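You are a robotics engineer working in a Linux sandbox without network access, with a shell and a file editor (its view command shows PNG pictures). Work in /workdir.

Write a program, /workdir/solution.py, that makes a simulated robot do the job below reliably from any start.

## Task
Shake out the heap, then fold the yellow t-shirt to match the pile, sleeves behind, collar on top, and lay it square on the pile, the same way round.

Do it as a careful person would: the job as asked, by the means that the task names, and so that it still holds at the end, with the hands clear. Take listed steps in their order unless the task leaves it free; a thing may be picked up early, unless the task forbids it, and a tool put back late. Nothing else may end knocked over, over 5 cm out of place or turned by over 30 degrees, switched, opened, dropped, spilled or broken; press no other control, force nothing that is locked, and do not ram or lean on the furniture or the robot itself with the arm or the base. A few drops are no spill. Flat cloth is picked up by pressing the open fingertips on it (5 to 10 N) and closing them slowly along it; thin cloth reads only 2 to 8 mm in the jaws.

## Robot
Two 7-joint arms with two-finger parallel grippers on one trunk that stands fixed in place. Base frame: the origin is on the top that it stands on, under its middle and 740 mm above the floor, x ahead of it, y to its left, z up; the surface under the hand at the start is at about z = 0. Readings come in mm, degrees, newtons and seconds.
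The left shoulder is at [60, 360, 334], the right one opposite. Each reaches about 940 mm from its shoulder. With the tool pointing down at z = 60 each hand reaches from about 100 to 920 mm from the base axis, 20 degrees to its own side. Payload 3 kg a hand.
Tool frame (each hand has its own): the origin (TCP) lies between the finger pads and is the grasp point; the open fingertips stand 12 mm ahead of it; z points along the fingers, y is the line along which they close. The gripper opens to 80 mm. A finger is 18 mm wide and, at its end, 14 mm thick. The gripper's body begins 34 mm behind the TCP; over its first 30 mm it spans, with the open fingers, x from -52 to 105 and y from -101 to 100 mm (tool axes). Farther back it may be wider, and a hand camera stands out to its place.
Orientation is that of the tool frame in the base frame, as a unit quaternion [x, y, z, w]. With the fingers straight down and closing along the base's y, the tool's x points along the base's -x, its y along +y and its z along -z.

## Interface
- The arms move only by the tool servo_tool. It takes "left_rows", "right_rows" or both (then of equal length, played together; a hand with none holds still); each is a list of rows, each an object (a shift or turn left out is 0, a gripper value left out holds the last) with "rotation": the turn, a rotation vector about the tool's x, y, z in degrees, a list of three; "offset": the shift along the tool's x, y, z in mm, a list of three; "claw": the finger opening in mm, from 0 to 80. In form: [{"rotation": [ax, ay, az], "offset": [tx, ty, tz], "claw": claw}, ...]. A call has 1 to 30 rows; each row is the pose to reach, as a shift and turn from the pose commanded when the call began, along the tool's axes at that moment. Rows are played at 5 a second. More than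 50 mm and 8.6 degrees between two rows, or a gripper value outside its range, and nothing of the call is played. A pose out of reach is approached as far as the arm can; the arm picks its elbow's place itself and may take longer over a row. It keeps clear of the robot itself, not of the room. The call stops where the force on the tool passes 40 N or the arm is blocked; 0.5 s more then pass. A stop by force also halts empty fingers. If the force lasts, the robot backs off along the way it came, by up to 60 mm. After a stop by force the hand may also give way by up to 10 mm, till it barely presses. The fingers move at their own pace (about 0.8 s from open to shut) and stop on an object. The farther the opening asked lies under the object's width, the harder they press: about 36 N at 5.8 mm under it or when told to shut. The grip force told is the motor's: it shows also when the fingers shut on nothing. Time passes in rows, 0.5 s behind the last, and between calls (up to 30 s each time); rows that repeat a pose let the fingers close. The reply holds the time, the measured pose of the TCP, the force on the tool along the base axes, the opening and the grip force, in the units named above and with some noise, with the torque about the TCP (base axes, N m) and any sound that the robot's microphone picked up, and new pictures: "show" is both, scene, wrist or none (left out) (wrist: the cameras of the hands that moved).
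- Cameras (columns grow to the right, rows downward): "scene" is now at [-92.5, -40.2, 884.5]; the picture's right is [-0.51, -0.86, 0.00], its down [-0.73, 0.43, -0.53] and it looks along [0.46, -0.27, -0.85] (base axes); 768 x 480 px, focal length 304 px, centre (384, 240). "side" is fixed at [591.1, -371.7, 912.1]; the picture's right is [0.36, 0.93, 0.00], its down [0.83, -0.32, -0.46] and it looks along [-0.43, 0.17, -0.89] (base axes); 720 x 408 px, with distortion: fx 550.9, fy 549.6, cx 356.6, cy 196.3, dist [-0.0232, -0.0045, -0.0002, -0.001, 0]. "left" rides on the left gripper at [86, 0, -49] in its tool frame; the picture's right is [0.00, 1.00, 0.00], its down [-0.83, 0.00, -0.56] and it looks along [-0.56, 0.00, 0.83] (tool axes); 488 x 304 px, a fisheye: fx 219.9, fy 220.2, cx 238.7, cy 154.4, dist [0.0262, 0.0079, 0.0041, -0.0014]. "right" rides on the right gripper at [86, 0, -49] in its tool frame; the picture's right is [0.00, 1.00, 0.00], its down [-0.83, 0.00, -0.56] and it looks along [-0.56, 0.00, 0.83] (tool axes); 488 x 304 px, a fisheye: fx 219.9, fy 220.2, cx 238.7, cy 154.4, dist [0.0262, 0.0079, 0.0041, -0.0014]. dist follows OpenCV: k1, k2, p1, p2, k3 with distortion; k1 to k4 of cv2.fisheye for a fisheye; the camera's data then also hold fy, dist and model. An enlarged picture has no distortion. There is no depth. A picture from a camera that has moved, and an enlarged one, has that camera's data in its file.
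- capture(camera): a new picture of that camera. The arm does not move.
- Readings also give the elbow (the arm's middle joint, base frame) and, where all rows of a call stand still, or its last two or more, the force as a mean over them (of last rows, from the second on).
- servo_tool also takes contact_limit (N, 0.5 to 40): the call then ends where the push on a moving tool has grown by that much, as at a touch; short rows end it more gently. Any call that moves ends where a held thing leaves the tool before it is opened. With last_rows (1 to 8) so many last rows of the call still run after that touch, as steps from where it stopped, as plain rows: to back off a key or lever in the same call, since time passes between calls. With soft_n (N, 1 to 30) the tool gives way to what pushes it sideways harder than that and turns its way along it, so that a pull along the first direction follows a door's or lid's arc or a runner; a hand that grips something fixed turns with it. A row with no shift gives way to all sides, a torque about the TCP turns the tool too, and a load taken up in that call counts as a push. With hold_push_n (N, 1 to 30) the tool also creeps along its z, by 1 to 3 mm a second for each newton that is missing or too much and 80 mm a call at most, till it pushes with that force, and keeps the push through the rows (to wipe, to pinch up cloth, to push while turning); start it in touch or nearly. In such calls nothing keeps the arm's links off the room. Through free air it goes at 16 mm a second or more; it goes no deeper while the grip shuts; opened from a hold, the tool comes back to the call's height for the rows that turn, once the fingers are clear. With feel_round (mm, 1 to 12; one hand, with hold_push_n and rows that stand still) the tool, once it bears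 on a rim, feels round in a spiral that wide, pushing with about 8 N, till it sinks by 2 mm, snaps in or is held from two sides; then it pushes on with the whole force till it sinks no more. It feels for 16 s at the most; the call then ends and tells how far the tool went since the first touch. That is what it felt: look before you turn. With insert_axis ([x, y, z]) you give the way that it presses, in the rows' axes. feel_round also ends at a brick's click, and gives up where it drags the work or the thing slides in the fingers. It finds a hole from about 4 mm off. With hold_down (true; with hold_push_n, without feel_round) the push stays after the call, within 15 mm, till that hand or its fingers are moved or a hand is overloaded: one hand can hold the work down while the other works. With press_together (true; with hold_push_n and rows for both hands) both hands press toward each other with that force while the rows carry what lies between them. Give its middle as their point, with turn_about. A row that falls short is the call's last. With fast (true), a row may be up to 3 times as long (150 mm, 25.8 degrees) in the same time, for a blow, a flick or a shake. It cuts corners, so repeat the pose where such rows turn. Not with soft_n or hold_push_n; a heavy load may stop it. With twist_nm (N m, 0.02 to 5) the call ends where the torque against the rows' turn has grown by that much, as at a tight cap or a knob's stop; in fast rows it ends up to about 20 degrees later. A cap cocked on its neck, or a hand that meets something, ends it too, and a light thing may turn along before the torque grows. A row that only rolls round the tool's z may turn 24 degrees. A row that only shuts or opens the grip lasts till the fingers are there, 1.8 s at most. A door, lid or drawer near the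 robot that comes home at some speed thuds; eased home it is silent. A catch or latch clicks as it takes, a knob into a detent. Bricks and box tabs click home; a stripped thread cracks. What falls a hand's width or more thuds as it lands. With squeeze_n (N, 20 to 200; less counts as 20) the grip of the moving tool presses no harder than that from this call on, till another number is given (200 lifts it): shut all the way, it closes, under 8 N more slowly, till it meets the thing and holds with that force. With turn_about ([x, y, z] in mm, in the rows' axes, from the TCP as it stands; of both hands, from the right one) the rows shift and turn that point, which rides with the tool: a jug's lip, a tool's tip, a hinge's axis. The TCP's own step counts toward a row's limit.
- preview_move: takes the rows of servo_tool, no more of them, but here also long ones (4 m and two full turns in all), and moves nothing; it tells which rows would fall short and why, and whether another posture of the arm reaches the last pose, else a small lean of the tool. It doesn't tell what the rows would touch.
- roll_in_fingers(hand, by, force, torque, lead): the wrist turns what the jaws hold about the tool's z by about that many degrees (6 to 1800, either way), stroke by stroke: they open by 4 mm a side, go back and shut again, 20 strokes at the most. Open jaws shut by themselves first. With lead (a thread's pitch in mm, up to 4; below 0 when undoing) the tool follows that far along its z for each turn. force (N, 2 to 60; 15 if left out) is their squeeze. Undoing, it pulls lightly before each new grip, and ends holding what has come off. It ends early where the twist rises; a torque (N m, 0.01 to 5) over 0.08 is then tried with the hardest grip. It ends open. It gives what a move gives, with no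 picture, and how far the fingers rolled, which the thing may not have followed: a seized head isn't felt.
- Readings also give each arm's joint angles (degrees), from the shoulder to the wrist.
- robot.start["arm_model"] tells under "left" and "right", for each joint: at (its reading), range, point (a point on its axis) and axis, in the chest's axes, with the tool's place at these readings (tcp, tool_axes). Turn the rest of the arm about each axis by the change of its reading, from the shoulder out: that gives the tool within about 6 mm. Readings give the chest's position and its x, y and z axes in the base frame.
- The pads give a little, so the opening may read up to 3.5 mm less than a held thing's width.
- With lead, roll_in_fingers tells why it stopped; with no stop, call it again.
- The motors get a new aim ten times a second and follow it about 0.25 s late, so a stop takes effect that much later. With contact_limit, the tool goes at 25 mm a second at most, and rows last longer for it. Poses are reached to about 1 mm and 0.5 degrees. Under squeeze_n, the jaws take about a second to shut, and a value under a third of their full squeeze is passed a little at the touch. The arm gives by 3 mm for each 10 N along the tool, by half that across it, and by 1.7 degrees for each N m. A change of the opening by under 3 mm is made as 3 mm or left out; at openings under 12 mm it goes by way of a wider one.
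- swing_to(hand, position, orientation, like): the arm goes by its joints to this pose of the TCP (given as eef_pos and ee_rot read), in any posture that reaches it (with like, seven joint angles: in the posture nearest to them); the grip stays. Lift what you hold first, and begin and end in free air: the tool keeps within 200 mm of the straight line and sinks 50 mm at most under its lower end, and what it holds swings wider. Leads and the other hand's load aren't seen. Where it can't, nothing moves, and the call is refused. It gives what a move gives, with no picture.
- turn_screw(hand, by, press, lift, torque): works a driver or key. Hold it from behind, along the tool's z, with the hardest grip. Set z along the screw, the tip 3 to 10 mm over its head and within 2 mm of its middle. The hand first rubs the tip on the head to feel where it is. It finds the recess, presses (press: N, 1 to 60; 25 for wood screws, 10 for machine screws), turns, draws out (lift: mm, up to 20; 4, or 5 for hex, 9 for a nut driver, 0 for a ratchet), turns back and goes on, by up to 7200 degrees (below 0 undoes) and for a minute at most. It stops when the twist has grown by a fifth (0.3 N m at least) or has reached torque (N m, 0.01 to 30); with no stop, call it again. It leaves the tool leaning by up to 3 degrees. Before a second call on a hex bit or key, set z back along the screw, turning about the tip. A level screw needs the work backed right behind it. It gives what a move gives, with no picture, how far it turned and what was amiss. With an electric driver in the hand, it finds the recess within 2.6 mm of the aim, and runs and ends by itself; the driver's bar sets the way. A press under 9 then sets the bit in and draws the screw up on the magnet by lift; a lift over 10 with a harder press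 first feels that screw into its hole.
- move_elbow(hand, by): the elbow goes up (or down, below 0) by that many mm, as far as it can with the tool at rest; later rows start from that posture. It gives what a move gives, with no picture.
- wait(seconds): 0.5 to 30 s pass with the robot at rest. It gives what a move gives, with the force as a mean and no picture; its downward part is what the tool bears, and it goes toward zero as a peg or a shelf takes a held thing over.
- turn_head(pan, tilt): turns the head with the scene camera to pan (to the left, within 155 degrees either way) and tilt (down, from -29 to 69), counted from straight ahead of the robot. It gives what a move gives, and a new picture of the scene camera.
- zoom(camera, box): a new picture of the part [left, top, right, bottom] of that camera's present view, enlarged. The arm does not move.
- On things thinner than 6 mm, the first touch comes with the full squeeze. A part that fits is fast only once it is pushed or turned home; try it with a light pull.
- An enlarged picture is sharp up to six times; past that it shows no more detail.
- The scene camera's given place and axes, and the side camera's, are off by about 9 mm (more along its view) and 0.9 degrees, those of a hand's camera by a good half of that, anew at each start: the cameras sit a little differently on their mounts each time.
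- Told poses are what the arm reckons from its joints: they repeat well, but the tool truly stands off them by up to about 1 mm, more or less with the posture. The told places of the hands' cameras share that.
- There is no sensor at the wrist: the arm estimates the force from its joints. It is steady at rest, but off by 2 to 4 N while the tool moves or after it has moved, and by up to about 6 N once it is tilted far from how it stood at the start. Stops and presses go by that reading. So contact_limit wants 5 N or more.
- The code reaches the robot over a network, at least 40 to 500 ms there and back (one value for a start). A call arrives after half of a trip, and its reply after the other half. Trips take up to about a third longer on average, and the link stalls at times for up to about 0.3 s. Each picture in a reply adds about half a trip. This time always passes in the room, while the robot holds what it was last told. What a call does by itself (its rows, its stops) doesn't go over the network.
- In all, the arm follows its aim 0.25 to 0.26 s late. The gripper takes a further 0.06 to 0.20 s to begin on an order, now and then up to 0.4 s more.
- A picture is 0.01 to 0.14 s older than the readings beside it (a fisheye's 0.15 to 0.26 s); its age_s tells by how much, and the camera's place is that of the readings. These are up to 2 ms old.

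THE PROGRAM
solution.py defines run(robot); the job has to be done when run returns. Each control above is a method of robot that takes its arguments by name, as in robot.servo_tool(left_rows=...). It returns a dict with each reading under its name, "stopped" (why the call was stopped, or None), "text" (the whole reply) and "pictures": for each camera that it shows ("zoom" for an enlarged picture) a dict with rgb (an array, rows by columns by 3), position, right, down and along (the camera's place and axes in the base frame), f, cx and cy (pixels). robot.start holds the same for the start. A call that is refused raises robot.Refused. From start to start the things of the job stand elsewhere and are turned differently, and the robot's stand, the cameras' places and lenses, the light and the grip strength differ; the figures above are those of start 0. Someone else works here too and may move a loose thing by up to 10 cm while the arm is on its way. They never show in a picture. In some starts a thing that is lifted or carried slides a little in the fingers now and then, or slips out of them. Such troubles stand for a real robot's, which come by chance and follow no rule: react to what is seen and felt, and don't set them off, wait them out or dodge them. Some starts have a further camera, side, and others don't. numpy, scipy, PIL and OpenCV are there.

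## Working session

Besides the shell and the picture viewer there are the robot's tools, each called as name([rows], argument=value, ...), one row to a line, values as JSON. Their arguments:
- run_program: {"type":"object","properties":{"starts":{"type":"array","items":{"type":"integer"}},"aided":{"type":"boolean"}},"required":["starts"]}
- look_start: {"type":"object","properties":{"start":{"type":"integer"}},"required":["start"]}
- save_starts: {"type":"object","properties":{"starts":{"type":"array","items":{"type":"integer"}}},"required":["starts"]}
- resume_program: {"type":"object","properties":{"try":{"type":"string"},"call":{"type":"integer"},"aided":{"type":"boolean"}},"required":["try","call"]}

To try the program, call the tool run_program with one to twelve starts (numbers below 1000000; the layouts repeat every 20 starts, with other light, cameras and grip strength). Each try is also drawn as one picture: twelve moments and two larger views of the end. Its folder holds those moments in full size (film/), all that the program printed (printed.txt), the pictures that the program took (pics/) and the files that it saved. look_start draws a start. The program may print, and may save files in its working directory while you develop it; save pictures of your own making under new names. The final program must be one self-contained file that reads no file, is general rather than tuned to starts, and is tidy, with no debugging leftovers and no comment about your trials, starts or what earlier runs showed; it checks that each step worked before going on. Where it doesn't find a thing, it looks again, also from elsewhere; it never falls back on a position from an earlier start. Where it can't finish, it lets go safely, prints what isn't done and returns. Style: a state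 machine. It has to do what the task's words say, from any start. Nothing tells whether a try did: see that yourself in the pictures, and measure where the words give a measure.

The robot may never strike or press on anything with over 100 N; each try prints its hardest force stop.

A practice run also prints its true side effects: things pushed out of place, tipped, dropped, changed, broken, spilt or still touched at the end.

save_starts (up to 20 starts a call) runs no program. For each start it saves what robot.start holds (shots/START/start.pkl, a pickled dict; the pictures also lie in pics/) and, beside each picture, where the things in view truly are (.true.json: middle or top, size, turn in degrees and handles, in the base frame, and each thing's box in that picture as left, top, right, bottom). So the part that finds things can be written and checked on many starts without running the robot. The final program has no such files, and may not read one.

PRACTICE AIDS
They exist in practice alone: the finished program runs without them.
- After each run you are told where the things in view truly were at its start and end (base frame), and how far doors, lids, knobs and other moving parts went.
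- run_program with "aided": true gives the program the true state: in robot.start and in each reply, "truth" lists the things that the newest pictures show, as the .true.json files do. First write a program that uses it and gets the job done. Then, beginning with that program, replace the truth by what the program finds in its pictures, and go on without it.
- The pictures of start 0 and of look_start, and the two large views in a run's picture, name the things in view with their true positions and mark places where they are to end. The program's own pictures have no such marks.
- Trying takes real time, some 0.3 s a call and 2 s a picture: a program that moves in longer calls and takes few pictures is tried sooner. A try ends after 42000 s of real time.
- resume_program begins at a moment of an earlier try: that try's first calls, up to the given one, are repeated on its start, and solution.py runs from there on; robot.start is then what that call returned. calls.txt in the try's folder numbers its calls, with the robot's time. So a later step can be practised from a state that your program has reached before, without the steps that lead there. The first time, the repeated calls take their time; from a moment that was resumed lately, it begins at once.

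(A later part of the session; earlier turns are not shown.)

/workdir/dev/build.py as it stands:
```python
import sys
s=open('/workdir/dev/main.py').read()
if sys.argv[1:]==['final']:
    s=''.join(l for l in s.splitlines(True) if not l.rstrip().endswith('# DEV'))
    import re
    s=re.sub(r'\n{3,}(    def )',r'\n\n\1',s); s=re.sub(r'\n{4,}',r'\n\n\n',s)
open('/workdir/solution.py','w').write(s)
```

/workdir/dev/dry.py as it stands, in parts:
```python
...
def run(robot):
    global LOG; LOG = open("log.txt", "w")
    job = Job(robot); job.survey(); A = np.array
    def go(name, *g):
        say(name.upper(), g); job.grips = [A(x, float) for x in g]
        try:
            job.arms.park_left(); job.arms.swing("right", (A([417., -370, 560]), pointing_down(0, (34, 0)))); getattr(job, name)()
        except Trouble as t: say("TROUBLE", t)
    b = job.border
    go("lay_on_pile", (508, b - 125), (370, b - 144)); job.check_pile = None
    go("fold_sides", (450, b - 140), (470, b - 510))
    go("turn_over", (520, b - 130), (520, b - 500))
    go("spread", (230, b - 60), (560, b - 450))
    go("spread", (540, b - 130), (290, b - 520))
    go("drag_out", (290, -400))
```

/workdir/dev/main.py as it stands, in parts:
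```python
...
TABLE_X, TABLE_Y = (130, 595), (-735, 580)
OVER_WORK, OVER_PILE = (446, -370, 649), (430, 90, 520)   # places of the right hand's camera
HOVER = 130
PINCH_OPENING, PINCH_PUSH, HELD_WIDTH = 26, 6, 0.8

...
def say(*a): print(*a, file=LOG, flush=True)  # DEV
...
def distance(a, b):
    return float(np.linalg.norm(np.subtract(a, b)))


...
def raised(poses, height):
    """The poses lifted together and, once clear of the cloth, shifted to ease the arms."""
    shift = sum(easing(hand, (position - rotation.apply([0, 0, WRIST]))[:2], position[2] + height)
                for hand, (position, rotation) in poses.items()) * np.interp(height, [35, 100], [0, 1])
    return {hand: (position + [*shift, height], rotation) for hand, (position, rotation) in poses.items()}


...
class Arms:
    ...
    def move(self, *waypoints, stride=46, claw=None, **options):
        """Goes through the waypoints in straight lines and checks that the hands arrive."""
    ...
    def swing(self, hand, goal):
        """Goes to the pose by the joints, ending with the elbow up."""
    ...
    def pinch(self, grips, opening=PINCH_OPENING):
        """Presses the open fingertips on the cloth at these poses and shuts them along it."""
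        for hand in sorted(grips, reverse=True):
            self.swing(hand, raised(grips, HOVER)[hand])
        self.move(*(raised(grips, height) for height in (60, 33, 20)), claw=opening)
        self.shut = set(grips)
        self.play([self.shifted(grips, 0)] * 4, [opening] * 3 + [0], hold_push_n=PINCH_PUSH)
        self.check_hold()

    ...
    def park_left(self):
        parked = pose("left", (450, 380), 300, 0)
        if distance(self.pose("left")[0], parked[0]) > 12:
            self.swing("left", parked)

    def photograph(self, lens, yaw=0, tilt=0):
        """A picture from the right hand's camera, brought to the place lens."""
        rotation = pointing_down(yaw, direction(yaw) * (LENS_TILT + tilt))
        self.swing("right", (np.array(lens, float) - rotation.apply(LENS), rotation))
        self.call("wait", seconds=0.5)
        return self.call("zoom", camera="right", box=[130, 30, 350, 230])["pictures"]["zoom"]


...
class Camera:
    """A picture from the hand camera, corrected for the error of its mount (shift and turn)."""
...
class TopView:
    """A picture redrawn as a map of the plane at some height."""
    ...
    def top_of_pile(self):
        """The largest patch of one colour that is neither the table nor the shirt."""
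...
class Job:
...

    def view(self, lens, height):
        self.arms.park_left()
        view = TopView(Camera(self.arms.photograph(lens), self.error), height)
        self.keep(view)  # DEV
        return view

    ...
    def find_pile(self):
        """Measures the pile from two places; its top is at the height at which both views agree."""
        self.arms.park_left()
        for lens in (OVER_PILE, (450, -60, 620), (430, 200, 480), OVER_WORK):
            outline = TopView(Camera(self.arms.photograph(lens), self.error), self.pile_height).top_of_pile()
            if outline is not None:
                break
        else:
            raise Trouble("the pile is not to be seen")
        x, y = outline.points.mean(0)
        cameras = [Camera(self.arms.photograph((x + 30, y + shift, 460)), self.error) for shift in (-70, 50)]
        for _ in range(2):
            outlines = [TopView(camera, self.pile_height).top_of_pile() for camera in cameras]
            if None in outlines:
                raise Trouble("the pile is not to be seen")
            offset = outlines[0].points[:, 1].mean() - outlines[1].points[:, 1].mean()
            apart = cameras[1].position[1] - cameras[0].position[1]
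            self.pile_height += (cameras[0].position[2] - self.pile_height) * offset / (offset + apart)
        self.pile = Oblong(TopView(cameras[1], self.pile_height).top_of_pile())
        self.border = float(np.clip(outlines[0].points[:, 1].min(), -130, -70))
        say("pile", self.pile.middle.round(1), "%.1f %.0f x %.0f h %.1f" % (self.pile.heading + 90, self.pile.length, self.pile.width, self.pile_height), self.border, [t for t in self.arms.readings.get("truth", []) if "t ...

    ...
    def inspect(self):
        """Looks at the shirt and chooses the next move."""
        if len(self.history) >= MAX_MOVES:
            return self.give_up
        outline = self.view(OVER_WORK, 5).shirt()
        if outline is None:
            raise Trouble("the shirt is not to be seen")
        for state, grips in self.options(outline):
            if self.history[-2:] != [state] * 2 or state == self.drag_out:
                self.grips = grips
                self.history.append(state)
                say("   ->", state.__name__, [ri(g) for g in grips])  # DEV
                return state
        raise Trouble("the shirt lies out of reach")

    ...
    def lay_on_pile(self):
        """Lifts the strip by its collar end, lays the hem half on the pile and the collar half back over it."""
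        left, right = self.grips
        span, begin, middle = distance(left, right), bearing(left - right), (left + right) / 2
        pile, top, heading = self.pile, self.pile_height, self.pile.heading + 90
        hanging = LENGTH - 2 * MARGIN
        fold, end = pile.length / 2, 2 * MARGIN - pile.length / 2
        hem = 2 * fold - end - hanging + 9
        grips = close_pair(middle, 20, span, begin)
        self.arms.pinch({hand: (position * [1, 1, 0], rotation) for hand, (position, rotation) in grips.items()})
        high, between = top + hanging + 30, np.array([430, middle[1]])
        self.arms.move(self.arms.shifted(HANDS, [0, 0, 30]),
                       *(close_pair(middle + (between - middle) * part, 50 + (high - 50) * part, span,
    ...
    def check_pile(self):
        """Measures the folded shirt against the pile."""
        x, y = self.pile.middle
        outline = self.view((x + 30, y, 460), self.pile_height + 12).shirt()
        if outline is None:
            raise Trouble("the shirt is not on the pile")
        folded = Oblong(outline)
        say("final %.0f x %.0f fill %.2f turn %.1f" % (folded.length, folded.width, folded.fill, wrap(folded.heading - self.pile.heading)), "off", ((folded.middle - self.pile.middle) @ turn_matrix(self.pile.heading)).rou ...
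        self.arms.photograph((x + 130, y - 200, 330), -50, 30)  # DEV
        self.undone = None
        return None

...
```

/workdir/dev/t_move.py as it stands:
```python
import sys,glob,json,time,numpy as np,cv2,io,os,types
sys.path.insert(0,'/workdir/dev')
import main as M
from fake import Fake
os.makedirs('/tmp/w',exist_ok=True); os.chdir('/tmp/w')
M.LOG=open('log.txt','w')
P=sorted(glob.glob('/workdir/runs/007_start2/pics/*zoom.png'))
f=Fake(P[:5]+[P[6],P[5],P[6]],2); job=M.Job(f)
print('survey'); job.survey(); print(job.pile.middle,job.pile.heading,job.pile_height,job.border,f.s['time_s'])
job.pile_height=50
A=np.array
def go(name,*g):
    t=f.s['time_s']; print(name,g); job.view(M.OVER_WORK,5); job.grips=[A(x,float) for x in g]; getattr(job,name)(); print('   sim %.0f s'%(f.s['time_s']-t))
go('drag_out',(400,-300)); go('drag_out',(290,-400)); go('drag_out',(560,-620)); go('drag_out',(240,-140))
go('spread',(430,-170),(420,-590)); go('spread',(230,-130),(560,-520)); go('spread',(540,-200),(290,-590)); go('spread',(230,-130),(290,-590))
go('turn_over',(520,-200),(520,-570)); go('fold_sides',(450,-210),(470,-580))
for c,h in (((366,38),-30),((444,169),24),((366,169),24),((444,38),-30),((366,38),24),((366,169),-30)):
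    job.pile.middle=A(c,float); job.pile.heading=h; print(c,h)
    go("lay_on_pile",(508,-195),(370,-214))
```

run_program(starts=[2,3,7,8,9,14,16,1], aided=true)

```text
start 2: the program ran to its end; ended at 165 s after 94 calls; force stops 0; side effects: none; picture: runs/008_start2/film.png
truly, at the start (base frame, mm): yellow t-shirt middle [351.0, -322.0, 32.0], its own corners (two of the hem, then the upper outer ends) [[355.0, -401.0, 1.0], [347.0, -329.0, 1.0], [449.0, -273.0, 1.0], [274.0, -377.0, 1.0]], the middle of its top edge [373.0, -238.0, 5.0], 21% lying open; folded teal t-shirt middle [369.0, 38.0, 39.0], turned 76.0 degrees; folded red t-shirt middle [359.0, 38.0, 18.0], turned 73.0 degrees; clothes board middle [363.0, 35.0, 4.0], turned 75.0 degrees
truly, at the end (base frame, mm): yellow t-shirt middle [351.0, -322.0, 32.0], its own corners (two of the hem, then the upper outer ends) [[355.0, -401.0, 1.0], [347.0, -329.0, 1.0], [449.0, -273.0, 1.0], [274.0, -377.0, 1.0]], the middle of its top edge [373.0, -238.0, 5.0], 21% lying open; folded teal t-shirt middle [369.0, 38.0, 39.0], turned 76.0 degrees

start 3: the program ran to its end; ended at 176 s after 94 calls; force stops 0; side effects: none; picture: runs/008_start3/film.png
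truly, at the start (base frame, mm): yellow t-shirt middle [369.0, -328.0, 32.0], its own corners (two of the hem, then the upper outer ends) [[365.0, -249.0, 1.0], [373.0, -321.0, 1.0], [271.0, -377.0, 1.0], [446.0, -273.0, 1.0]], the middle of its top edge [347.0, -412.0, 5.0], 20% lying open; folded teal t-shirt middle [422.0, 75.0, 39.0], turned 68.0 degrees; folded red t-shirt middle [413.0, 71.0, 18.0], turned 65.0 degrees; clothes board middle [415.0, 73.0, 4.0], turned 66.0 degrees
truly, at the end (base frame, mm): yellow t-shirt middle [369.0, -328.0, 32.0], its own corners (two of the hem, then the upper outer ends) [[365.0, -249.0, 1.0], [373.0, -321.0, 1.0], [271.0, -377.0, 1.0], [446.0, -273.0, 1.0]], the middle of its top edge [347.0, -412.0, 5.0], 20% lying open; folded teal t-shirt middle [422.0, 75.0, 39.0], turned 68.0 degrees; folded red t-shirt middle [413.0, 71.0, 18.0], turned 65.0 degrees; clothes board middle [415.0, 73.0, 4.0], turned 66.0 degrees

start 7: the program ran to its end; ended at 168 s after 94 calls; force stops 0; side effects: none; picture: runs/008_start7/film.png
truly, at the start (base frame, mm): yellow t-shirt middle [347.0, -325.0, 35.0], its own corners (two of the hem, then the upper outer ends) [[303.0, -318.0, 1.0], [353.0, -298.0, 2.0], [463.0, -316.0, 1.0], [307.0, -383.0, 1.0]], the middle of its top edge [377.0, -326.0, 56.0], 18% lying open; folded teal t-shirt middle [383.0, 138.0, 39.0], turned 114.0 degrees; folded red t-shirt middle [376.0, 131.0, 18.0], turned 111.0 degrees; clothes board middle [381.0, 132.0, 4.0], turned 112.0 degrees
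truly, at the end (base frame, mm): yellow t-shirt middle [347.0, -325.0, 35.0], its own corners (two of the hem, then the upper outer ends) [[303.0, -318.0, 1.0], [353.0, -298.0, 2.0], [463.0, -316.0, 1.0], [307.0, -383.0, 1.0]], the middle of its top edge [377.0, -326.0, 56.0], 18% lying open; folded teal t-shirt middle [383.0, 138.0, 39.0], turned 114.0 degrees; folded red t-shirt middle [376.0, 131.0, 18.0], turned 111.0 degrees; clothes board middle [381.0, 132.0, 4.0], turned 112.0 degrees

start 8: the program crashed; ended at 33 s after 23 calls; force stops 0; side effects: none; picture: runs/008_start8/film.png
truly, at the start (base frame, mm): yellow t-shirt middle [369.0, -328.0, 32.0], its own corners (two of the hem, then the upper outer ends) [[365.0, -249.0, 1.0], [373.0, -321.0, 1.0], [271.0, -377.0, 1.0], [446.0, -273.0, 1.0]], the middle of its top edge [347.0, -412.0, 5.0], 20% lying open; folded teal t-shirt middle [444.0, 94.0, 39.0], turned 87.0 degrees; folded red t-shirt middle [434.0, 94.0, 18.0], turned 84.0 degrees; clothes board middle [438.0, 89.0, 4.0], turned 86.0 degrees
truly, at the end (base frame, mm): yellow t-shirt middle [369.0, -328.0, 32.0], its own corners (two of the hem, then the upper outer ends) [[365.0, -249.0, 1.0], [373.0, -321.0, 1.0], [271.0, -377.0, 1.0], [446.0, -273.0, 1.0]], the middle of its top edge [347.0, -412.0, 5.0], 20% lying open; folded teal t-shirt middle [444.0, 94.0, 39.0], turned 87.0 degrees; folded red t-shirt middle [434.0, 94.0, 18.0], turned 84.0 degrees; clothes board middle [438.0, 89.0, 4.0], turned 86.0 degrees
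Traceback (most recent call last):
  File "solution.py", line 152, in call
    reply = getattr(self.robot, name)(**arguments)
Refused: it found no way there; nothing moved

The above exception was the direct cause of the following exception:

Traceback (most recent call last):
  File "solution.py", line 837, in run
    job = Job(robot); job.survey(); A = np.array
                      ~~~~~~~~~~^^
  File "solution.py", line 549, in survey
    self.find_pile()
    ~~~~~~~~~~~~~~^^
  File "solution.py", line 530, in find_pile
    cameras = [Camera(self.arms.photograph((x + 30, y + shift, 460)), self.error) for shift in (-70, 50)]
                      ~~~~~~~~~~~~~~~~~~~~^^^^^^^^^^^^^^^^^^^^^^^^^^
  File "solution.py", line 247, in photograph
    self.swing("right", (np.array(lens, float) - rotation.apply(LENS), rotation))
    ~~~~~~~~~~^^^^^^^^^^^^^^^^^^^^^^^^^^^^^^^^^^^^^^^^^^^^^^^^^^^^^^^^^^^^^^^^^^^
  File "solution.py", line 211, in swing
    reply = self.call("swing_to", hand=hand, position=position.tolist(), orientation=rotation.as_quat().tolist(),
  File "solution.py", line 154, in call
    raise Trouble(f"{name} was refused: {refusal}") from refusal
<run_path>.Trouble: swing_to was refused: it found no way there; nothing moved

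start 9: the program ran to its end; ended at 178 s after 94 calls; force stops 0; side effects: none; picture: runs/008_start9/film.png
truly, at the start (base frame, mm): yellow t-shirt middle [347.0, -325.0, 35.0], its own corners (two of the hem, then the upper outer ends) [[303.0, -318.0, 1.0], [353.0, -298.0, 2.0], [463.0, -316.0, 1.0], [307.0, -383.0, 1.0]], the middle of its top edge [377.0, -326.0, 56.0], 18% lying open; folded teal t-shirt middle [370.0, 58.0, 39.0], turned 60.0 degrees; folded red t-shirt middle [361.0, 55.0, 18.0], turned 57.0 degrees; clothes board middle [363.0, 57.0, 4.0], turned 59.0 degrees
truly, at the end (base frame, mm): yellow t-shirt middle [347.0, -325.0, 35.0], its own corners (two of the hem, then the upper outer ends) [[303.0, -318.0, 1.0], [353.0, -298.0, 2.0], [463.0, -316.0, 1.0], [307.0, -383.0, 1.0]], the middle of its top edge [376.0, -326.0, 56.0], 18% lying open; folded teal t-shirt middle [370.0, 58.0, 39.0], turned 60.0 degrees; folded red t-shirt middle [361.0, 55.0, 18.0], turned 57.0 degrees; clothes board middle [363.0, 57.0, 4.0], turned 59.0 degrees

start 14: the program ran to its end; ended at 185 s after 94 calls; force stops 0; side effects: none; picture: runs/008_start14/film.png
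truly, at the start (base frame, mm): yellow t-shirt middle [373.0, -325.0, 35.0], its own corners (two of the hem, then the upper outer ends) [[417.0, -332.0, 1.0], [367.0, -352.0, 2.0], [257.0, -334.0, 1.0], [413.0, -267.0, 1.0]], the middle of its top edge [343.0, -324.0, 56.0], 18% lying open; folded teal t-shirt middle [432.0, 44.0, 39.0], turned 103.0 degrees; folded red t-shirt middle [421.0, 32.0, 18.0], turned 100.0 degrees; clothes board middle [427.0, 39.0, 4.0], turned 102.0 degrees
truly, at the end (base frame, mm): yellow t-shirt middle [373.0, -325.0, 35.0], its own corners (two of the hem, then the upper outer ends) [[417.0, -332.0, 1.0], [367.0, -352.0, 2.0], [257.0, -334.0, 1.0], [413.0, -267.0, 1.0]], the middle of its top edge [343.0, -324.0, 56.0], 18% lying open; folded teal t-shirt middle [432.0, 44.0, 39.0], turned 103.0 degrees; folded red t-shirt middle [421.0, 32.0, 18.0], turned 100.0 degrees

start 16: the program crashed; ended at 40 s after 23 calls; force stops 0; side effects: none; picture: runs/008_start16/film.png
truly, at the start (base frame, mm): yellow t-shirt middle [373.0, -325.0, 35.0], its own corners (two of the hem, then the upper outer ends) [[417.0, -332.0, 1.0], [367.0, -352.0, 2.0], [257.0, -334.0, 1.0], [413.0, -267.0, 1.0]], the middle of its top edge [343.0, -324.0, 56.0], 18% lying open; folded teal t-shirt middle [366.0, 169.0, 39.0], turned 110.0 degrees; folded red t-shirt middle [357.0, 159.0, 18.0], turned 107.0 degrees; clothes board middle [363.0, 163.0, 4.0], turned 108.0 degrees
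truly, at the end (base frame, mm): yellow t-shirt middle [373.0, -325.0, 35.0], its own corners (two of the hem, then the upper outer ends) [[417.0, -332.0, 1.0], [367.0, -352.0, 2.0], [257.0, -334.0, 1.0], [413.0, -267.0, 1.0]], the middle of its top edge [343.0, -324.0, 56.0], 18% lying open; folded teal t-shirt middle [366.0, 169.0, 39.0], turned 110.0 degrees; folded red t-shirt middle [357.0, 159.0, 18.0], turned 107.0 degrees; clothes board middle [363.0, 163.0, 4.0], turned 108.0 degrees
Traceback (most recent call last):
  File "solution.py", line 152, in call
    reply = getattr(self.robot, name)(**arguments)
Refused: it found no way there; nothing moved

The above exception was the direct cause of the following exception:

Traceback (most recent call last):
  File "solution.py", line 837, in run
    job = Job(robot); job.survey(); A = np.array
                      ~~~~~~~~~~^^
  File "solution.py", line 549, in survey
    self.find_pile()
    ~~~~~~~~~~~~~~^^
  File "solution.py", line 530, in find_pile
    cameras = [Camera(self.arms.photograph((x + 30, y + shift, 460)), self.error) for shift in (-70, 50)]
                      ~~~~~~~~~~~~~~~~~~~~^^^^^^^^^^^^^^^^^^^^^^^^^^
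  File "solution.py", line 247, in photograph
    self.swing("right", (np.array(lens, float) - rotation.apply(LENS), rotation))
    ~~~~~~~~~~^^^^^^^^^^^^^^^^^^^^^^^^^^^^^^^^^^^^^^^^^^^^^^^^^^^^^^^^^^^^^^^^^^^
  File "solution.py", line 211, in swing
    reply = self.call("swing_to", hand=hand, position=position.tolist(), orientation=rotation.as_quat().tolist(),
  File "solution.py", line 154, in call
    raise Trouble(f"{name} was refused: {refusal}") from refusal
<run_path>.Trouble: swing_to was refused: it found no way there; nothing moved

start 1: the program crashed; ended at 30 s after 23 calls; force stops 0; side effects: none; picture: runs/008_start1/film.png
truly, at the start (base frame, mm): yellow t-shirt middle [373.0, -325.0, 35.0], its own corners (two of the hem, then the upper outer ends) [[417.0, -332.0, 1.0], [367.0, -352.0, 2.0], [257.0, -334.0, 1.0], [413.0, -267.0, 1.0]], the middle of its top edge [343.0, -324.0, 56.0], 18% lying open; folded teal t-shirt middle [393.0, 162.0, 39.0], turned 91.0 degrees; folded red t-shirt middle [383.0, 158.0, 18.0], turned 88.0 degrees; clothes board middle [388.0, 158.0, 4.0], turned 90.0 degrees
truly, at the end (base frame, mm): yellow t-shirt middle [373.0, -325.0, 35.0], its own corners (two of the hem, then the upper outer ends) [[417.0, -332.0, 1.0], [367.0, -352.0, 2.0], [257.0, -334.0, 1.0], [413.0, -267.0, 1.0]], the middle of its top edge [343.0, -324.0, 56.0], 18% lying open; folded teal t-shirt middle [393.0, 162.0, 39.0], turned 91.0 degrees; folded red t-shirt middle [383.0, 158.0, 18.0], turned 88.0 degrees; clothes board middle [388.0, 158.0, 4.0], turned 90.0 degrees
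Traceback (most recent call last):
  File "solution.py", line 152, in call
    reply = getattr(self.robot, name)(**arguments)
Refused: it found no way there; nothing moved

The above exception was the direct cause of the following exception:

Traceback (most recent call last):
  File "solution.py", line 837, in run
    job = Job(robot); job.survey(); A = np.array
                      ~~~~~~~~~~^^
  File "solution.py", line 549, in survey
    self.find_pile()
    ~~~~~~~~~~~~~~^^
  File "solution.py", line 530, in find_pile
    cameras = [Camera(self.arms.photograph((x + 30, y + shift, 460)), self.error) for shift in (-70, 50)]
                      ~~~~~~~~~~~~~~~~~~~~^^^^^^^^^^^^^^^^^^^^^^^^^^
  File "solution.py", line 247, in photograph
    self.swing("right", (np.array(lens, float) - rotation.apply(LENS), rotation))
    ~~~~~~~~~~^^^^^^^^^^^^^^^^^^^^^^^^^^^^^^^^^^^^^^^^^^^^^^^^^^^^^^^^^^^^^^^^^^^
  File "solution.py", line 211, in swing
    reply = self.call("swing_to", hand=hand, position=position.tolist(), orientation=rotation.as_quat().tolist(),
  File "solution.py", line 154, in call
    raise Trouble(f"{name} was refused: {refusal}") from refusal
<run_path>.Trouble: swing_to was refused: it found no way there; nothing moved
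```

```bash
cd /workdir; for n in 2 3 7 9 14 8 16 1; do echo "== $n"; grep -E "^mount|^pile|PREVIEW|STOP|TROUBLE|TEXT" runs/008_start$n/log.txt | cut -c1-330 | sed "s/'name'.*'centre'//; s/'size.*'yaw'//;s/'tilt.*//" | head -12; done; tail -4 runs/008_start8/log.txt; tail -3 runs/008_start8/calls.txt | cut -c1-300
```

```text
== 2
mount [0.08, -0.27, -0.72, -1.13, -0.22, 0.1]
pile [370.7  35.8] 76.7 218 x 181 h 44.3 -70.0 [{: [369.0, 38.0, 39.0], : 76.0, 
TROUBLE swing_to was refused: it found no way there; nothing moved
   TEXT time_s: 51.2
   TEXT time_s: 60.1
   TEXT time_s: 76.5
   TEXT time_s: 83.8
   TEXT time_s: 102.8
   TEXT time_s: 114.1
   TEXT time_s: 131.7
   TEXT time_s: 141.5
   TEXT time_s: 155.5
== 3
mount [-0.39, -0.01, -1.13, -0.18, 0.9, -0.16]
pile [422.6  74.5] 67.9 219 x 182 h 41.3 -70.0 [{: [422.0, 75.0, 39.0], : 68.0, 
TROUBLE swing_to was refused: it found no way there; nothing moved
   TEXT time_s: 54.9
   TEXT time_s: 64.2
   TEXT time_s: 81.2
   TEXT time_s: 89.5
   TEXT time_s: 110.5
   TEXT time_s: 120.9
   TEXT time_s: 139.4
   TEXT time_s: 151.4
   TEXT time_s: 166.0
== 7
mount [0.12, 0.11, 6.54, -0.02, 0.61, -0.19]
pile [385.1 138.6] 113.8 218 x 181 h 41.1 -70.0 [{: [383.0, 138.0, 39.0], : 114.0, 
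TROUBLE swing_to was refused: it found no way there; nothing moved
   TEXT time_s: 53.8
   TEXT time_s: 62.7
   TEXT time_s: 79.3
   TEXT time_s: 86.5
   TEXT time_s: 106.1
   TEXT time_s: 116.4
   TEXT time_s: 133.9
   TEXT time_s: 145.1
   TEXT time_s: 159.1
== 9
mount [0.13, 1.89, -0.92, 0.22, -0.42, 0.91]
pile [371.4  55.2] 61.4 219 x 182 h 43.3 -70.0 [{: [370.0, 58.0, 39.0], : 60.0, 
TROUBLE swing_to was refused: it found no way there; nothing moved
   TEXT time_s: 57.3
   TEXT time_s: 66.7
   TEXT time_s: 84.2
   TEXT time_s: 92.5
   TEXT time_s: 113.5
   TEXT time_s: 123.8
   TEXT time_s: 141.9
   TEXT time_s: 152.8
   TEXT time_s: 167.4
== 14
mount [-2.47, 1.47, -9.66, -0.12, 0.39, 0.86]
pile [435.1  42.2] 103.9 216 x 180 h 46.7 -70.0 [{: [432.0, 44.0, 39.0], : 103.0, 
TROUBLE swing_to was refused: it found no way there; nothing moved
   TEXT time_s: 57.4
   TEXT time_s: 67.1
   TEXT time_s: 85.0
   TEXT time_s: 93.6
   TEXT time_s: 115.2
   TEXT time_s: 126.9
   TEXT time_s: 146.2
   TEXT time_s: 158.9
   TEXT time_s: 173.9
== 8
mount [-0.03, 0.04, -3.22, 0.05, 0.18, 0.82]
== 16
mount [-1.61, -7.44, 9.87, -0.29, -0.1, -0.45]
== 1
mount [-0.02, 0.26, 0.94, -0.61, 0.07, -0.15]
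  swing_to  r89 s28 l[450,380,300] w80.0 q[-32,-29,28] el[6,281,646] r[474,90,431] w80.0 q[28,31,18] el[252,-231,565] 
  wait      r92 s30 l[450,380,300] w80.0 q[-32,-29,28] el[6,281,646] r[474,90,431] w80.0 q[27,31,18] el[252,-231,565] 
  swing_to  r97 s31 l[450,380,300] w80.0 q[-32,-29,28] el[6,281,646] r[523,24,371] w80.0 q[19,30,20] el[264,-262,569] 
  wait      r101 s32 l[450,380,300] w80.0 q[-32,-29,28] el[6,281,646] r[522,24,371] w80.0 q[19,30,20] el[264,-261,570] 
20 31.0 s swing_to
21 32.1 s wait
22 32.3 s zoom
```

```bash
cd /workdir; sed -n '/^LAY_ON/,/^FOLD/p' runs/008_start7/log.txt | cut -c1-190; python3 - <<'EOF'
import re,glob
for f in sorted(glob.glob('/workdir/runs/008_*/log.txt')):
    L=[re.findall(r'el\[(-?\d+),(-?\d+),(-?\d+)\]',l) for l in open(f)]; L=[l for l in L if len(l)==2]
    print(f[-20:],'left elbow minx',min(int(l[0][0]) for l in L),'maxy',max(int(l[0][1]) for l in L),'right minx',min(int(l[1][0]) for l in L),'miny',min(int(l[1][1]) for l in L))
EOF
```

```text
LAY_ON_PILE ((508, -195.0), (370, -214.0))
  swing_to  r119 s38 l[450,380,300] w80.1 q[-32,-29,28] el[6,280,646] r[418,-370,560] w80.1 q[-6,-10,5] el[87,-356,659] 
  swing_to  r129 s41 l[450,380,300] w80.1 q[-32,-29,28] el[6,280,646] r[370,-214,130] w80.1 q[-12,-12,44] el[63,-302,655] 
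TROUBLE swing_to was refused: it found no way there; nothing moved
FOLD_SIDES ((450, -210.0), (470, -580.0))
s/008_start1/log.txt left elbow minx 6 maxy 281 right minx -56 miny -401
/008_start14/log.txt left elbow minx 4 maxy 285 right minx -96 miny -444
/008_start16/log.txt left elbow minx 6 maxy 281 right minx -44 miny -401
s/008_start2/log.txt left elbow minx 5 maxy 287 right minx -61 miny -446
s/008_start3/log.txt left elbow minx 5 maxy 286 right minx -108 miny -446
s/008_start7/log.txt left elbow minx 5 maxy 287 right minx -162 miny -444
s/008_start8/log.txt left elbow minx 5 maxy 281 right minx -21 miny -400
s/008_start9/log.txt left elbow minx 5 maxy 285 right minx -51 miny -446
```

```bash
cd /workdir; grep -n -B3 -A2 -E "r\[[^]]*\] w[0-9.]+ q\[[^]]*\] el\[-1[0-9][0-9]" runs/008_start7/log.txt | sed -E 's/l\[[^]]*\] w[0-9.]+ q\[[^]]*\] el\[[^]]*\] //' | cut -c1-120 | head -40; sed -n '/^FOLD/,$p' runs/008_start2/log.txt | grep -vE "TEXT|^[a-z]|^$" | cut -c1-170 | head -50
```

```text
1:  swing_to  r7 s3 r[310,-452,355] w80.1 q[-4,-57,-13] el[-162,-364,573] 
2-  swing_to  r17 s6 r[490,-369,560] w80.1 q[3,4,-4] el[165,-361,643] 
3-  wait      r20 s7 r[490,-370,560] w80.1 q[3,4,-4] el[165,-361,643] 
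FOLD_SIDES ((450, -210.0), (470, -580.0))
  swing_to  r137 s43 l[450,380,300] w80.0 q[-32,-29,28] el[6,281,646] r[417,-370,560] w80.0 q[-4,-10,3] el[86,-358,660] 
  swing_to  r147 s46 l[450,380,300] w80.0 q[-32,-29,28] el[6,281,646] r[470,-580,130] w80.0 q[-42,8,13] el[163,-427,637] 
  swing_to  r158 s50 l[450,-210,129] w80.0 q[54,38,2] el[210,147,531] r[470,-580,130] w80.0 q[-42,8,13] el[163,-427,637] 
  servo_tool r163 s51 l[450,-210,125] w25.9 q[54,39,2] el[212,145,528] r[470,-580,125] w26.6 q[-42,8,13] el[166,-430,635] 
  servo_tool r171 s54 l[442,-177,390] w25.9 q[52,19,3] el[167,217,607] r[492,-545,389] w26.6 q[-37,-16,13] el[64,-340,660] 
  servo_tool r190 s60 l[523,-167,124] w25.9 q[48,41,1] el[239,159,519] r[575,-532,125] w26.6 q[-32,19,13] el[220,-438,608] 
  servo_tool r196 s62 l[522,-167,230] w30.0 q[48,32,2] el[220,182,556] r[574,-532,230] w30.4 q[-33,7,15] el[168,-405,639] 
TURN_OVER ((520, -200.0), (520, -570.0))
  swing_to  r205 s65 l[449,380,300] w30.0 q[-32,-29,28] el[5,281,646] r[574,-532,229] w30.4 q[-33,7,15] el[169,-406,639] 
  swing_to  r215 s69 l[450,380,300] w30.0 q[-32,-29,28] el[5,281,646] r[418,-370,561] w30.4 q[-1,-10,0] el[87,-361,660] 
  swing_to  r224 s72 l[450,380,300] w30.0 q[-32,-29,28] el[5,281,646] r[520,-570,130] w30.4 q[-40,13,15] el[189,-440,623] 
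  swing_to  r233 s75 l[520,-200,130] w30.0 q[49,45,2] el[241,146,501] r[520,-570,130] w30.4 q[-40,13,15] el[188,-440,623] 
  servo_tool r238 s76 l[520,-200,125] w25.9 q[49,45,2] el[242,145,500] r[520,-570,125] w26.6 q[-43,14,17] el[189,-446,622] 
  servo_tool r248 s79 l[450,-186,431] w25.9 q[50,22,5] el[177,207,598] r[449,-555,430] w26.6 q[-44,-23,15] el[37,-308,656] 
  servo_tool r262 s84 l[235,-186,125] w25.9 q[67,22,5] el[129,178,596] r[267,-553,124] w26.6 q[-49,-16,8] el[63,-346,660] 
  servo_tool r268 s86 l[264,-213,229] w45.0 q[64,17,6] el[125,203,613] r[296,-579,229] w44.5 q[-50,-28,7] el[18,-294,651] 
SPREAD ((230, -130.0), (560, -520.0))
  swing_to  r280 s89 l[450,381,299] w45.0 q[-32,-28,28] el[6,281,646] r[296,-579,229] w44.5 q[-50,-28,7] el[18,-294,651] 
  swing_to  r293 s93 l[450,380,299] w45.0 q[-32,-28,28] el[7,281,647] r[417,-370,560] w44.5 q[-5,-10,3] el[87,-357,660] 
  swing_to  r306 s98 l[450,380,299] w45.0 q[-32,-28,28] el[7,281,647] r[560,-520,130] w44.5 q[8,17,-25] el[226,-372,615] 
  swing_to  r317 s101 l[230,-130,130] w45.0 q[70,18,2] el[118,193,608] r[560,-520,130] w44.5 q[8,17,-25] el[226,-372,615] 
  servo_tool r322 s103 l[231,-130,125] w25.9 q[70,19,2] el[119,190,606] r[560,-520,126] w26.6 q[8,17,-24] el[229,-372,613] 
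  servo_tool r336 s107 l[450,-92,440] w25.9 q[52,6,-3] el[136,270,639] r[452,-600,441] w26.6 q[1,-21,-28] el[15,-400,655] 
  servo_tool r339 s108 l[450,-88,440] w25.9 q[52,6,-3] el[133,274,641] r[450,-602,439] w26.6 q[1,-21,-28] el[14,-400,655] 
  servo_tool r344 s110 l[450,-94,440] w25.9 q[52,6,-3] el[136,270,639] r[449,-597,440] w26.6 q[1,-22,-28] el[12,-399,655] 
  servo_tool r360 s114 l[212,-107,125] w25.9 q[72,12,0] el[104,223,627] r[300,-603,125] w26.6 q[-9,-10,-42] el[55,-415,656] 
  servo_tool r368 s116 l[214,-110,230] w45.0 q[71,-1,1] el[84,287,651] r[302,-607,230] w44.5 q[-15,-32,-34] el[-55,-377,639] 
SPREAD ((540, -200.0), (290, -590.0))
  swing_to  r379 s120 l[450,380,299] w45.0 q[-32,-29,28] el[6,281,646] r[302,-607,230] w44.5 q[-15,-32,-34] el[-56,-377,639] 
  swing_to  r393 s124 l[450,380,299] w45.0 q[-32,-29,28] el[6,281,646] r[417,-370,561] w44.5 q[-4,-10,3] el[86,-358,660] 
  swing_to  r401 s127 l[450,380,299] w45.0 q[-32,-29,28] el[6,281,646] r[293,-593,130] w44.5 q[-16,-13,-34] el[42,-403,657] 
  swing_to  r413 s130 l[543,-203,130] w45.0 q[48,48,2] el[252,142,484] r[293,-593,130] w44.5 q[-16,-13,-35] el[42,-404,657] 
  servo_tool r417 s132 l[540,-200,126] w25.9 q[48,47,2] el[250,144,488] r[289,-590,126] w26.6 q[-16,-13,-35] el[44,-404,657] 
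  servo_tool r427 s135 l[449,-115,440] w25.9 q[50,10,1] el[146,256,631] r[451,-573,440] w26.6 q[0,-23,-24] el[4,-395,654] 
  servo_tool r431 s136 l[450,-96,440] w25.9 q[49,7,0] el[138,270,638] r[450,-593,439] w26.6 q[0,-22,-26] el[12,-397,655] 
  servo_tool r434 s137 l[450,-103,440] w25.9 q[49,8,1] el[141,265,636] r[451,-588,440] w26.6 q[0,-22,-26] el[10,-396,655] 
  servo_tool r446 s142 l[213,-107,125] w25.9 q[69,12,3] el[108,224,627] r[298,-586,124] w26.6 q[-14,-12,-36] el[48,-406,657] 
  servo_tool r453 s144 l[227,-120,230] w45.0 q[67,1,4] el[90,276,648] r[312,-600,230] w44.5 q[-14,-31,-32] el[-49,-378,642] 
DRAG_OUT ((290, -400),)
  swing_to  r464 s148 l[450,380,300] w45.0 q[-32,-29,28] el[6,281,646] r[312,-600,229] w44.5 q[-14,-31,-32] el[-48,-378,642] 
  swing_to  r475 s151 l[450,380,300] w45.0 q[-32,-29,28] el[6,281,646] r[417,-370,560] w44.5 q[-4,-10,3] el[86,-358,660] 
  swing_to  r484 s154 l[450,380,300] w45.0 q[-32,-29,28] el[6,281,646] r[305,-403,130] w44.5 q[-37,-16,30] el[68,-314,657] 
  servo_tool r488 s156 l[450,380,300] w45.0 q[-32,-29,28] el[6,281,646] r[290,-400,124] w26.6 q[-36,-18,30] el[61,-310,657] 
  servo_tool r497 s159 l[450,380,300] w45.0 q[-32,-29,28] el[6,281,646] r[410,-129,560] w26.6 q[-22,-32,38] el[-25,-271,637] 
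  servo_tool r508 s163 l[450,380,300] w45.0 q[-32,-29,28] el[6,281,646] r[423,-594,123] w26.6 q[-46,4,13] el[146,-423,643] 
  servo_tool r513 s165 l[450,380,300] w45.0 q[-32,-29,28] el[6,281,646] r[423,-593,228] w44.5 q[-45,-11,12] el[85,-361,660] 
```

```bash
cd /workdir; python3 - <<'EOF'
s=open('dev/main.py').read()
def rep(a,b):
    global s
    assert s.count(a)==1,(s.count(a),a)
    s=s.replace(a,b)
rep('''        for hand in sorted(grips, reverse=True):
            self.swing(hand, raised(grips, HOVER)[hand])
        self.move(*(raised(grips, height) for height in (60, 33, 20)), claw=opening)
''','''        hover = raised(grips, HOVER)
        room = max(0, SWING_ROOM - distance(grips["left"][0], grips["right"][0])) if "left" in grips else 0
        self.swing("right", (hover["right"][0] + [0.2 * room, -room, 0], hover["right"][1]))
        if "left" in grips:
            self.swing("left", hover["left"])
        self.move(hover, *(raised(grips, height) for height in (60, 33, 20)), claw=opening)
''')
rep("HOVER = 130\n","HOVER, SWING_ROOM = 130, 330    # how high over the table and how far apart the hands swing\n")
rep("OVER_WORK, OVER_PILE = (446, -370, 649), (430, 90, 520)   # places of the right hand's camera",
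    "OVER_WORK = (446, -370, 649)    # the place of the right hand's camera for a look at the shirt")
rep('''    def view(self, lens, height):
        self.arms.park_left()
        view = TopView(Camera(self.arms.photograph(lens), self.error), height)
''','''    def view(self, lens, yaw, height):
        self.arms.park_left()
        view = TopView(Camera(self.arms.photograph(lens, yaw), self.error), height)
''')
rep('''        for lens in (OVER_PILE, (450, -60, 620), (430, 200, 480), OVER_WORK):
            outline = TopView(Camera(self.arms.photograph(lens), self.error), self.pile_height).top_of_pile()
''','''        for lens in ((410, 40, 560), (410, 200, 520), (410, -150, 620), OVER_WORK):
            outline = TopView(Camera(self.arms.photograph(lens, -90), self.error), self.pile_height).top_of_pile()
''')
rep("self.arms.photograph((x + 30, y + shift, 460)), self.error) for shift in (-70, 50)]","self.arms.photograph((x + shift, y - 40, 480), -90), self.error) for shift in (-60, 60)]")
rep('''            offset = outlines[0].points[:, 1].mean() - outlines[1].points[:, 1].mean()
            apart = cameras[1].position[1] - cameras[0].position[1]
''','''            offset = outlines[0].points[:, 0].mean() - outlines[1].points[:, 0].mean()
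            apart = cameras[1].position[0] - cameras[0].position[0]
''')
rep("self.view(OVER_WORK, 5)","self.view(OVER_WORK, 0, 5)")
rep("self.view((x + 30, y, 460), self.pile_height + 12)","self.view((x, y - 40, 480), -90, self.pile_height + 20)")
rep("pile, top, heading = self.pile, self.pile_height, self.pile.heading + 90","pile, top, heading = self.pile, self.pile_height + 7, self.pile.heading + 90")
rep("self.arms.photograph((x + 130, y - 200, 330), -50, 30)","self.arms.photograph((x + 20, y - 260, 300), -90, 10)")
open('dev/main.py','w').write(s)
s=open('dev/dry.py').read()
s=s[:s.index('    go("fold_sides"')].replace("; job.check_pile = None","\n    try: job.check_pile()\n    except Trouble as t: say('TROUBLE',t)")
open('dev/dry.py','w').write(s)
EOF
sed -i 's/job.view(M.OVER_WORK,5)/job.view(M.OVER_WORK,0,5)/' dev/t_move.py
python3 dev/build.py; cat dev/dry.py >> solution.py; python3 -c "import solution"; tail -12 solution.py
```

```text
def run(robot):
    global LOG; LOG = open("log.txt", "w")
    job = Job(robot); job.survey(); A = np.array
    def go(name, *g):
        say(name.upper(), g); job.grips = [A(x, float) for x in g]
        try:
            job.arms.park_left(); job.arms.swing("right", (A([417., -370, 560]), pointing_down(0, (34, 0)))); getattr(job, name)()
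        except Trouble as t: say("TROUBLE", t)
    b = job.border
    go("lay_on_pile", (508, b - 125), (370, b - 144))
    try: job.check_pile()
    except Trouble as t: say('TROUBLE',t)
```

run_program(starts=[2,7,8,9,14,16], aided=true)

```text
start 2: the program ran to its end; ended at 73 s after 46 calls; force stops 0; side effects: none; picture: runs/009_start2/film.png
truly, at the start (base frame, mm): yellow t-shirt middle [351.0, -322.0, 32.0], its own corners (two of the hem, then the upper outer ends) [[355.0, -401.0, 1.0], [347.0, -329.0, 1.0], [449.0, -273.0, 1.0], [274.0, -377.0, 1.0]], the middle of its top edge [373.0, -238.0, 5.0], 21% lying open; folded teal t-shirt middle [369.0, 38.0, 39.0], turned 76.0 degrees; folded red t-shirt middle [359.0, 38.0, 18.0], turned 73.0 degrees; clothes board middle [363.0, 35.0, 4.0], turned 75.0 degrees
truly, at the end (base frame, mm): yellow t-shirt middle [351.0, -322.0, 32.0], its own corners (two of the hem, then the upper outer ends) [[355.0, -401.0, 1.0], [347.0, -329.0, 1.0], [449.0, -273.0, 1.0], [274.0, -377.0, 1.0]], the middle of its top edge [373.0, -238.0, 5.0], 21% lying open; folded teal t-shirt middle [369.0, 38.0, 39.0], turned 76.0 degrees; folded red t-shirt middle [359.0, 38.0, 18.0], turned 73.0 degrees; clothes board middle [363.0, 35.0, 4.0], turned 75.0 degrees

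start 7: the program ran to its end; ended at 89 s after 46 calls; force stops 0; side effects: none; picture: runs/009_start7/film.png
truly, at the start (base frame, mm): yellow t-shirt middle [347.0, -325.0, 35.0], its own corners (two of the hem, then the upper outer ends) [[303.0, -318.0, 1.0], [353.0, -298.0, 2.0], [463.0, -316.0, 1.0], [307.0, -383.0, 1.0]], the middle of its top edge [377.0, -326.0, 56.0], 18% lying open; folded teal t-shirt middle [383.0, 138.0, 39.0], turned 114.0 degrees; folded red t-shirt middle [376.0, 131.0, 18.0], turned 111.0 degrees; clothes board middle [381.0, 132.0, 4.0], turned 112.0 degrees
truly, at the end (base frame, mm): yellow t-shirt middle [347.0, -325.0, 35.0], its own corners (two of the hem, then the upper outer ends) [[303.0, -318.0, 1.0], [353.0, -298.0, 2.0], [463.0, -316.0, 1.0], [307.0, -383.0, 1.0]], the middle of its top edge [377.0, -326.0, 56.0], 18% lying open; folded teal t-shirt middle [383.0, 138.0, 39.0], turned 114.0 degrees; folded red t-shirt middle [376.0, 131.0, 18.0], turned 111.0 degrees; clothes board middle [381.0, 132.0, 4.0], turned 112.0 degrees

start 8: the program ran to its end; ended at 77 s after 46 calls; force stops 0; side effects: none; picture: runs/009_start8/film.png
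truly, at the start (base frame, mm): yellow t-shirt middle [369.0, -328.0, 32.0], its own corners (two of the hem, then the upper outer ends) [[365.0, -249.0, 1.0], [373.0, -321.0, 1.0], [271.0, -377.0, 1.0], [446.0, -273.0, 1.0]], the middle of its top edge [347.0, -412.0, 5.0], 20% lying open; folded teal t-shirt middle [444.0, 94.0, 39.0], turned 87.0 degrees; folded red t-shirt middle [434.0, 94.0, 18.0], turned 84.0 degrees; clothes board middle [438.0, 89.0, 4.0], turned 86.0 degrees
truly, at the end (base frame, mm): yellow t-shirt middle [369.0, -328.0, 32.0], its own corners (two of the hem, then the upper outer ends) [[365.0, -249.0, 1.0], [373.0, -321.0, 1.0], [271.0, -377.0, 1.0], [446.0, -273.0, 1.0]], the middle of its top edge [347.0, -412.0, 5.0], 20% lying open; folded teal t-shirt middle [444.0, 94.0, 39.0], turned 87.0 degrees; folded red t-shirt middle [434.0, 94.0, 18.0], turned 84.0 degrees; clothes board middle [438.0, 89.0, 4.0], turned 86.0 degrees

start 9: the program ran to its end; ended at 80 s after 46 calls; force stops 0; side effects: none; picture: runs/009_start9/film.png
truly, at the start (base frame, mm): yellow t-shirt middle [347.0, -325.0, 35.0], its own corners (two of the hem, then the upper outer ends) [[303.0, -318.0, 1.0], [353.0, -298.0, 2.0], [463.0, -316.0, 1.0], [307.0, -383.0, 1.0]], the middle of its top edge [377.0, -326.0, 56.0], 18% lying open; folded teal t-shirt middle [370.0, 58.0, 39.0], turned 60.0 degrees; folded red t-shirt middle [361.0, 55.0, 18.0], turned 57.0 degrees; clothes board middle [363.0, 57.0, 4.0], turned 59.0 degrees
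truly, at the end (base frame, mm): yellow t-shirt middle [347.0, -325.0, 35.0], its own corners (two of the hem, then the upper outer ends) [[303.0, -318.0, 1.0], [353.0, -298.0, 2.0], [463.0, -316.0, 1.0], [307.0, -383.0, 1.0]], the middle of its top edge [377.0, -326.0, 56.0], 18% lying open; folded teal t-shirt middle [370.0, 58.0, 39.0], turned 60.0 degrees; folded red t-shirt middle [361.0, 55.0, 18.0], turned 57.0 degrees; clothes board middle [363.0, 57.0, 4.0], turned 59.0 degrees

start 14: the program ran to its end; ended at 82 s after 46 calls; force stops 0; side effects: none; picture: runs/009_start14/film.png
truly, at the start (base frame, mm): yellow t-shirt middle [373.0, -325.0, 35.0], its own corners (two of the hem, then the upper outer ends) [[417.0, -332.0, 1.0], [367.0, -352.0, 2.0], [257.0, -334.0, 1.0], [413.0, -267.0, 1.0]], the middle of its top edge [343.0, -324.0, 56.0], 18% lying open; folded teal t-shirt middle [432.0, 44.0, 39.0], turned 103.0 degrees; folded red t-shirt middle [421.0, 32.0, 18.0], turned 100.0 degrees; clothes board middle [427.0, 39.0, 4.0], turned 102.0 degrees
truly, at the end (base frame, mm): yellow t-shirt middle [373.0, -325.0, 35.0], its own corners (two of the hem, then the upper outer ends) [[417.0, -332.0, 1.0], [367.0, -352.0, 2.0], [257.0, -334.0, 1.0], [413.0, -267.0, 1.0]], the middle of its top edge [343.0, -324.0, 56.0], 18% lying open; folded teal t-shirt middle [432.0, 44.0, 39.0], turned 103.0 degrees; folded red t-shirt middle [421.0, 32.0, 18.0], turned 100.0 degrees; clothes board middle [427.0, 39.0, 4.0], turned 102.0 degrees

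start 16: the program ran to its end; ended at 105 s after 46 calls; force stops 0; side effects: none; picture: runs/009_start16/film.png
truly, at the start (base frame, mm): yellow t-shirt middle [373.0, -325.0, 35.0], its own corners (two of the hem, then the upper outer ends) [[417.0, -332.0, 1.0], [367.0, -352.0, 2.0], [257.0, -334.0, 1.0], [413.0, -267.0, 1.0]], the middle of its top edge [343.0, -324.0, 56.0], 18% lying open; folded teal t-shirt middle [366.0, 169.0, 39.0], turned 110.0 degrees; folded red t-shirt middle [357.0, 159.0, 18.0], turned 107.0 degrees; clothes board middle [363.0, 163.0, 4.0], turned 108.0 degrees
truly, at the end (base frame, mm): yellow t-shirt middle [373.0, -325.0, 35.0], its own corners (two of the hem, then the upper outer ends) [[417.0, -332.0, 1.0], [367.0, -352.0, 2.0], [257.0, -334.0, 1.0], [413.0, -267.0, 1.0]], the middle of its top edge [343.0, -324.0, 56.0], 18% lying open; folded teal t-shirt middle [366.0, 169.0, 39.0], turned 110.0 degrees; folded red t-shirt middle [357.0, 159.0, 18.0], turned 107.0 degrees; clothes board middle [363.0, 163.0, 4.0], turned 108.0 degrees
```

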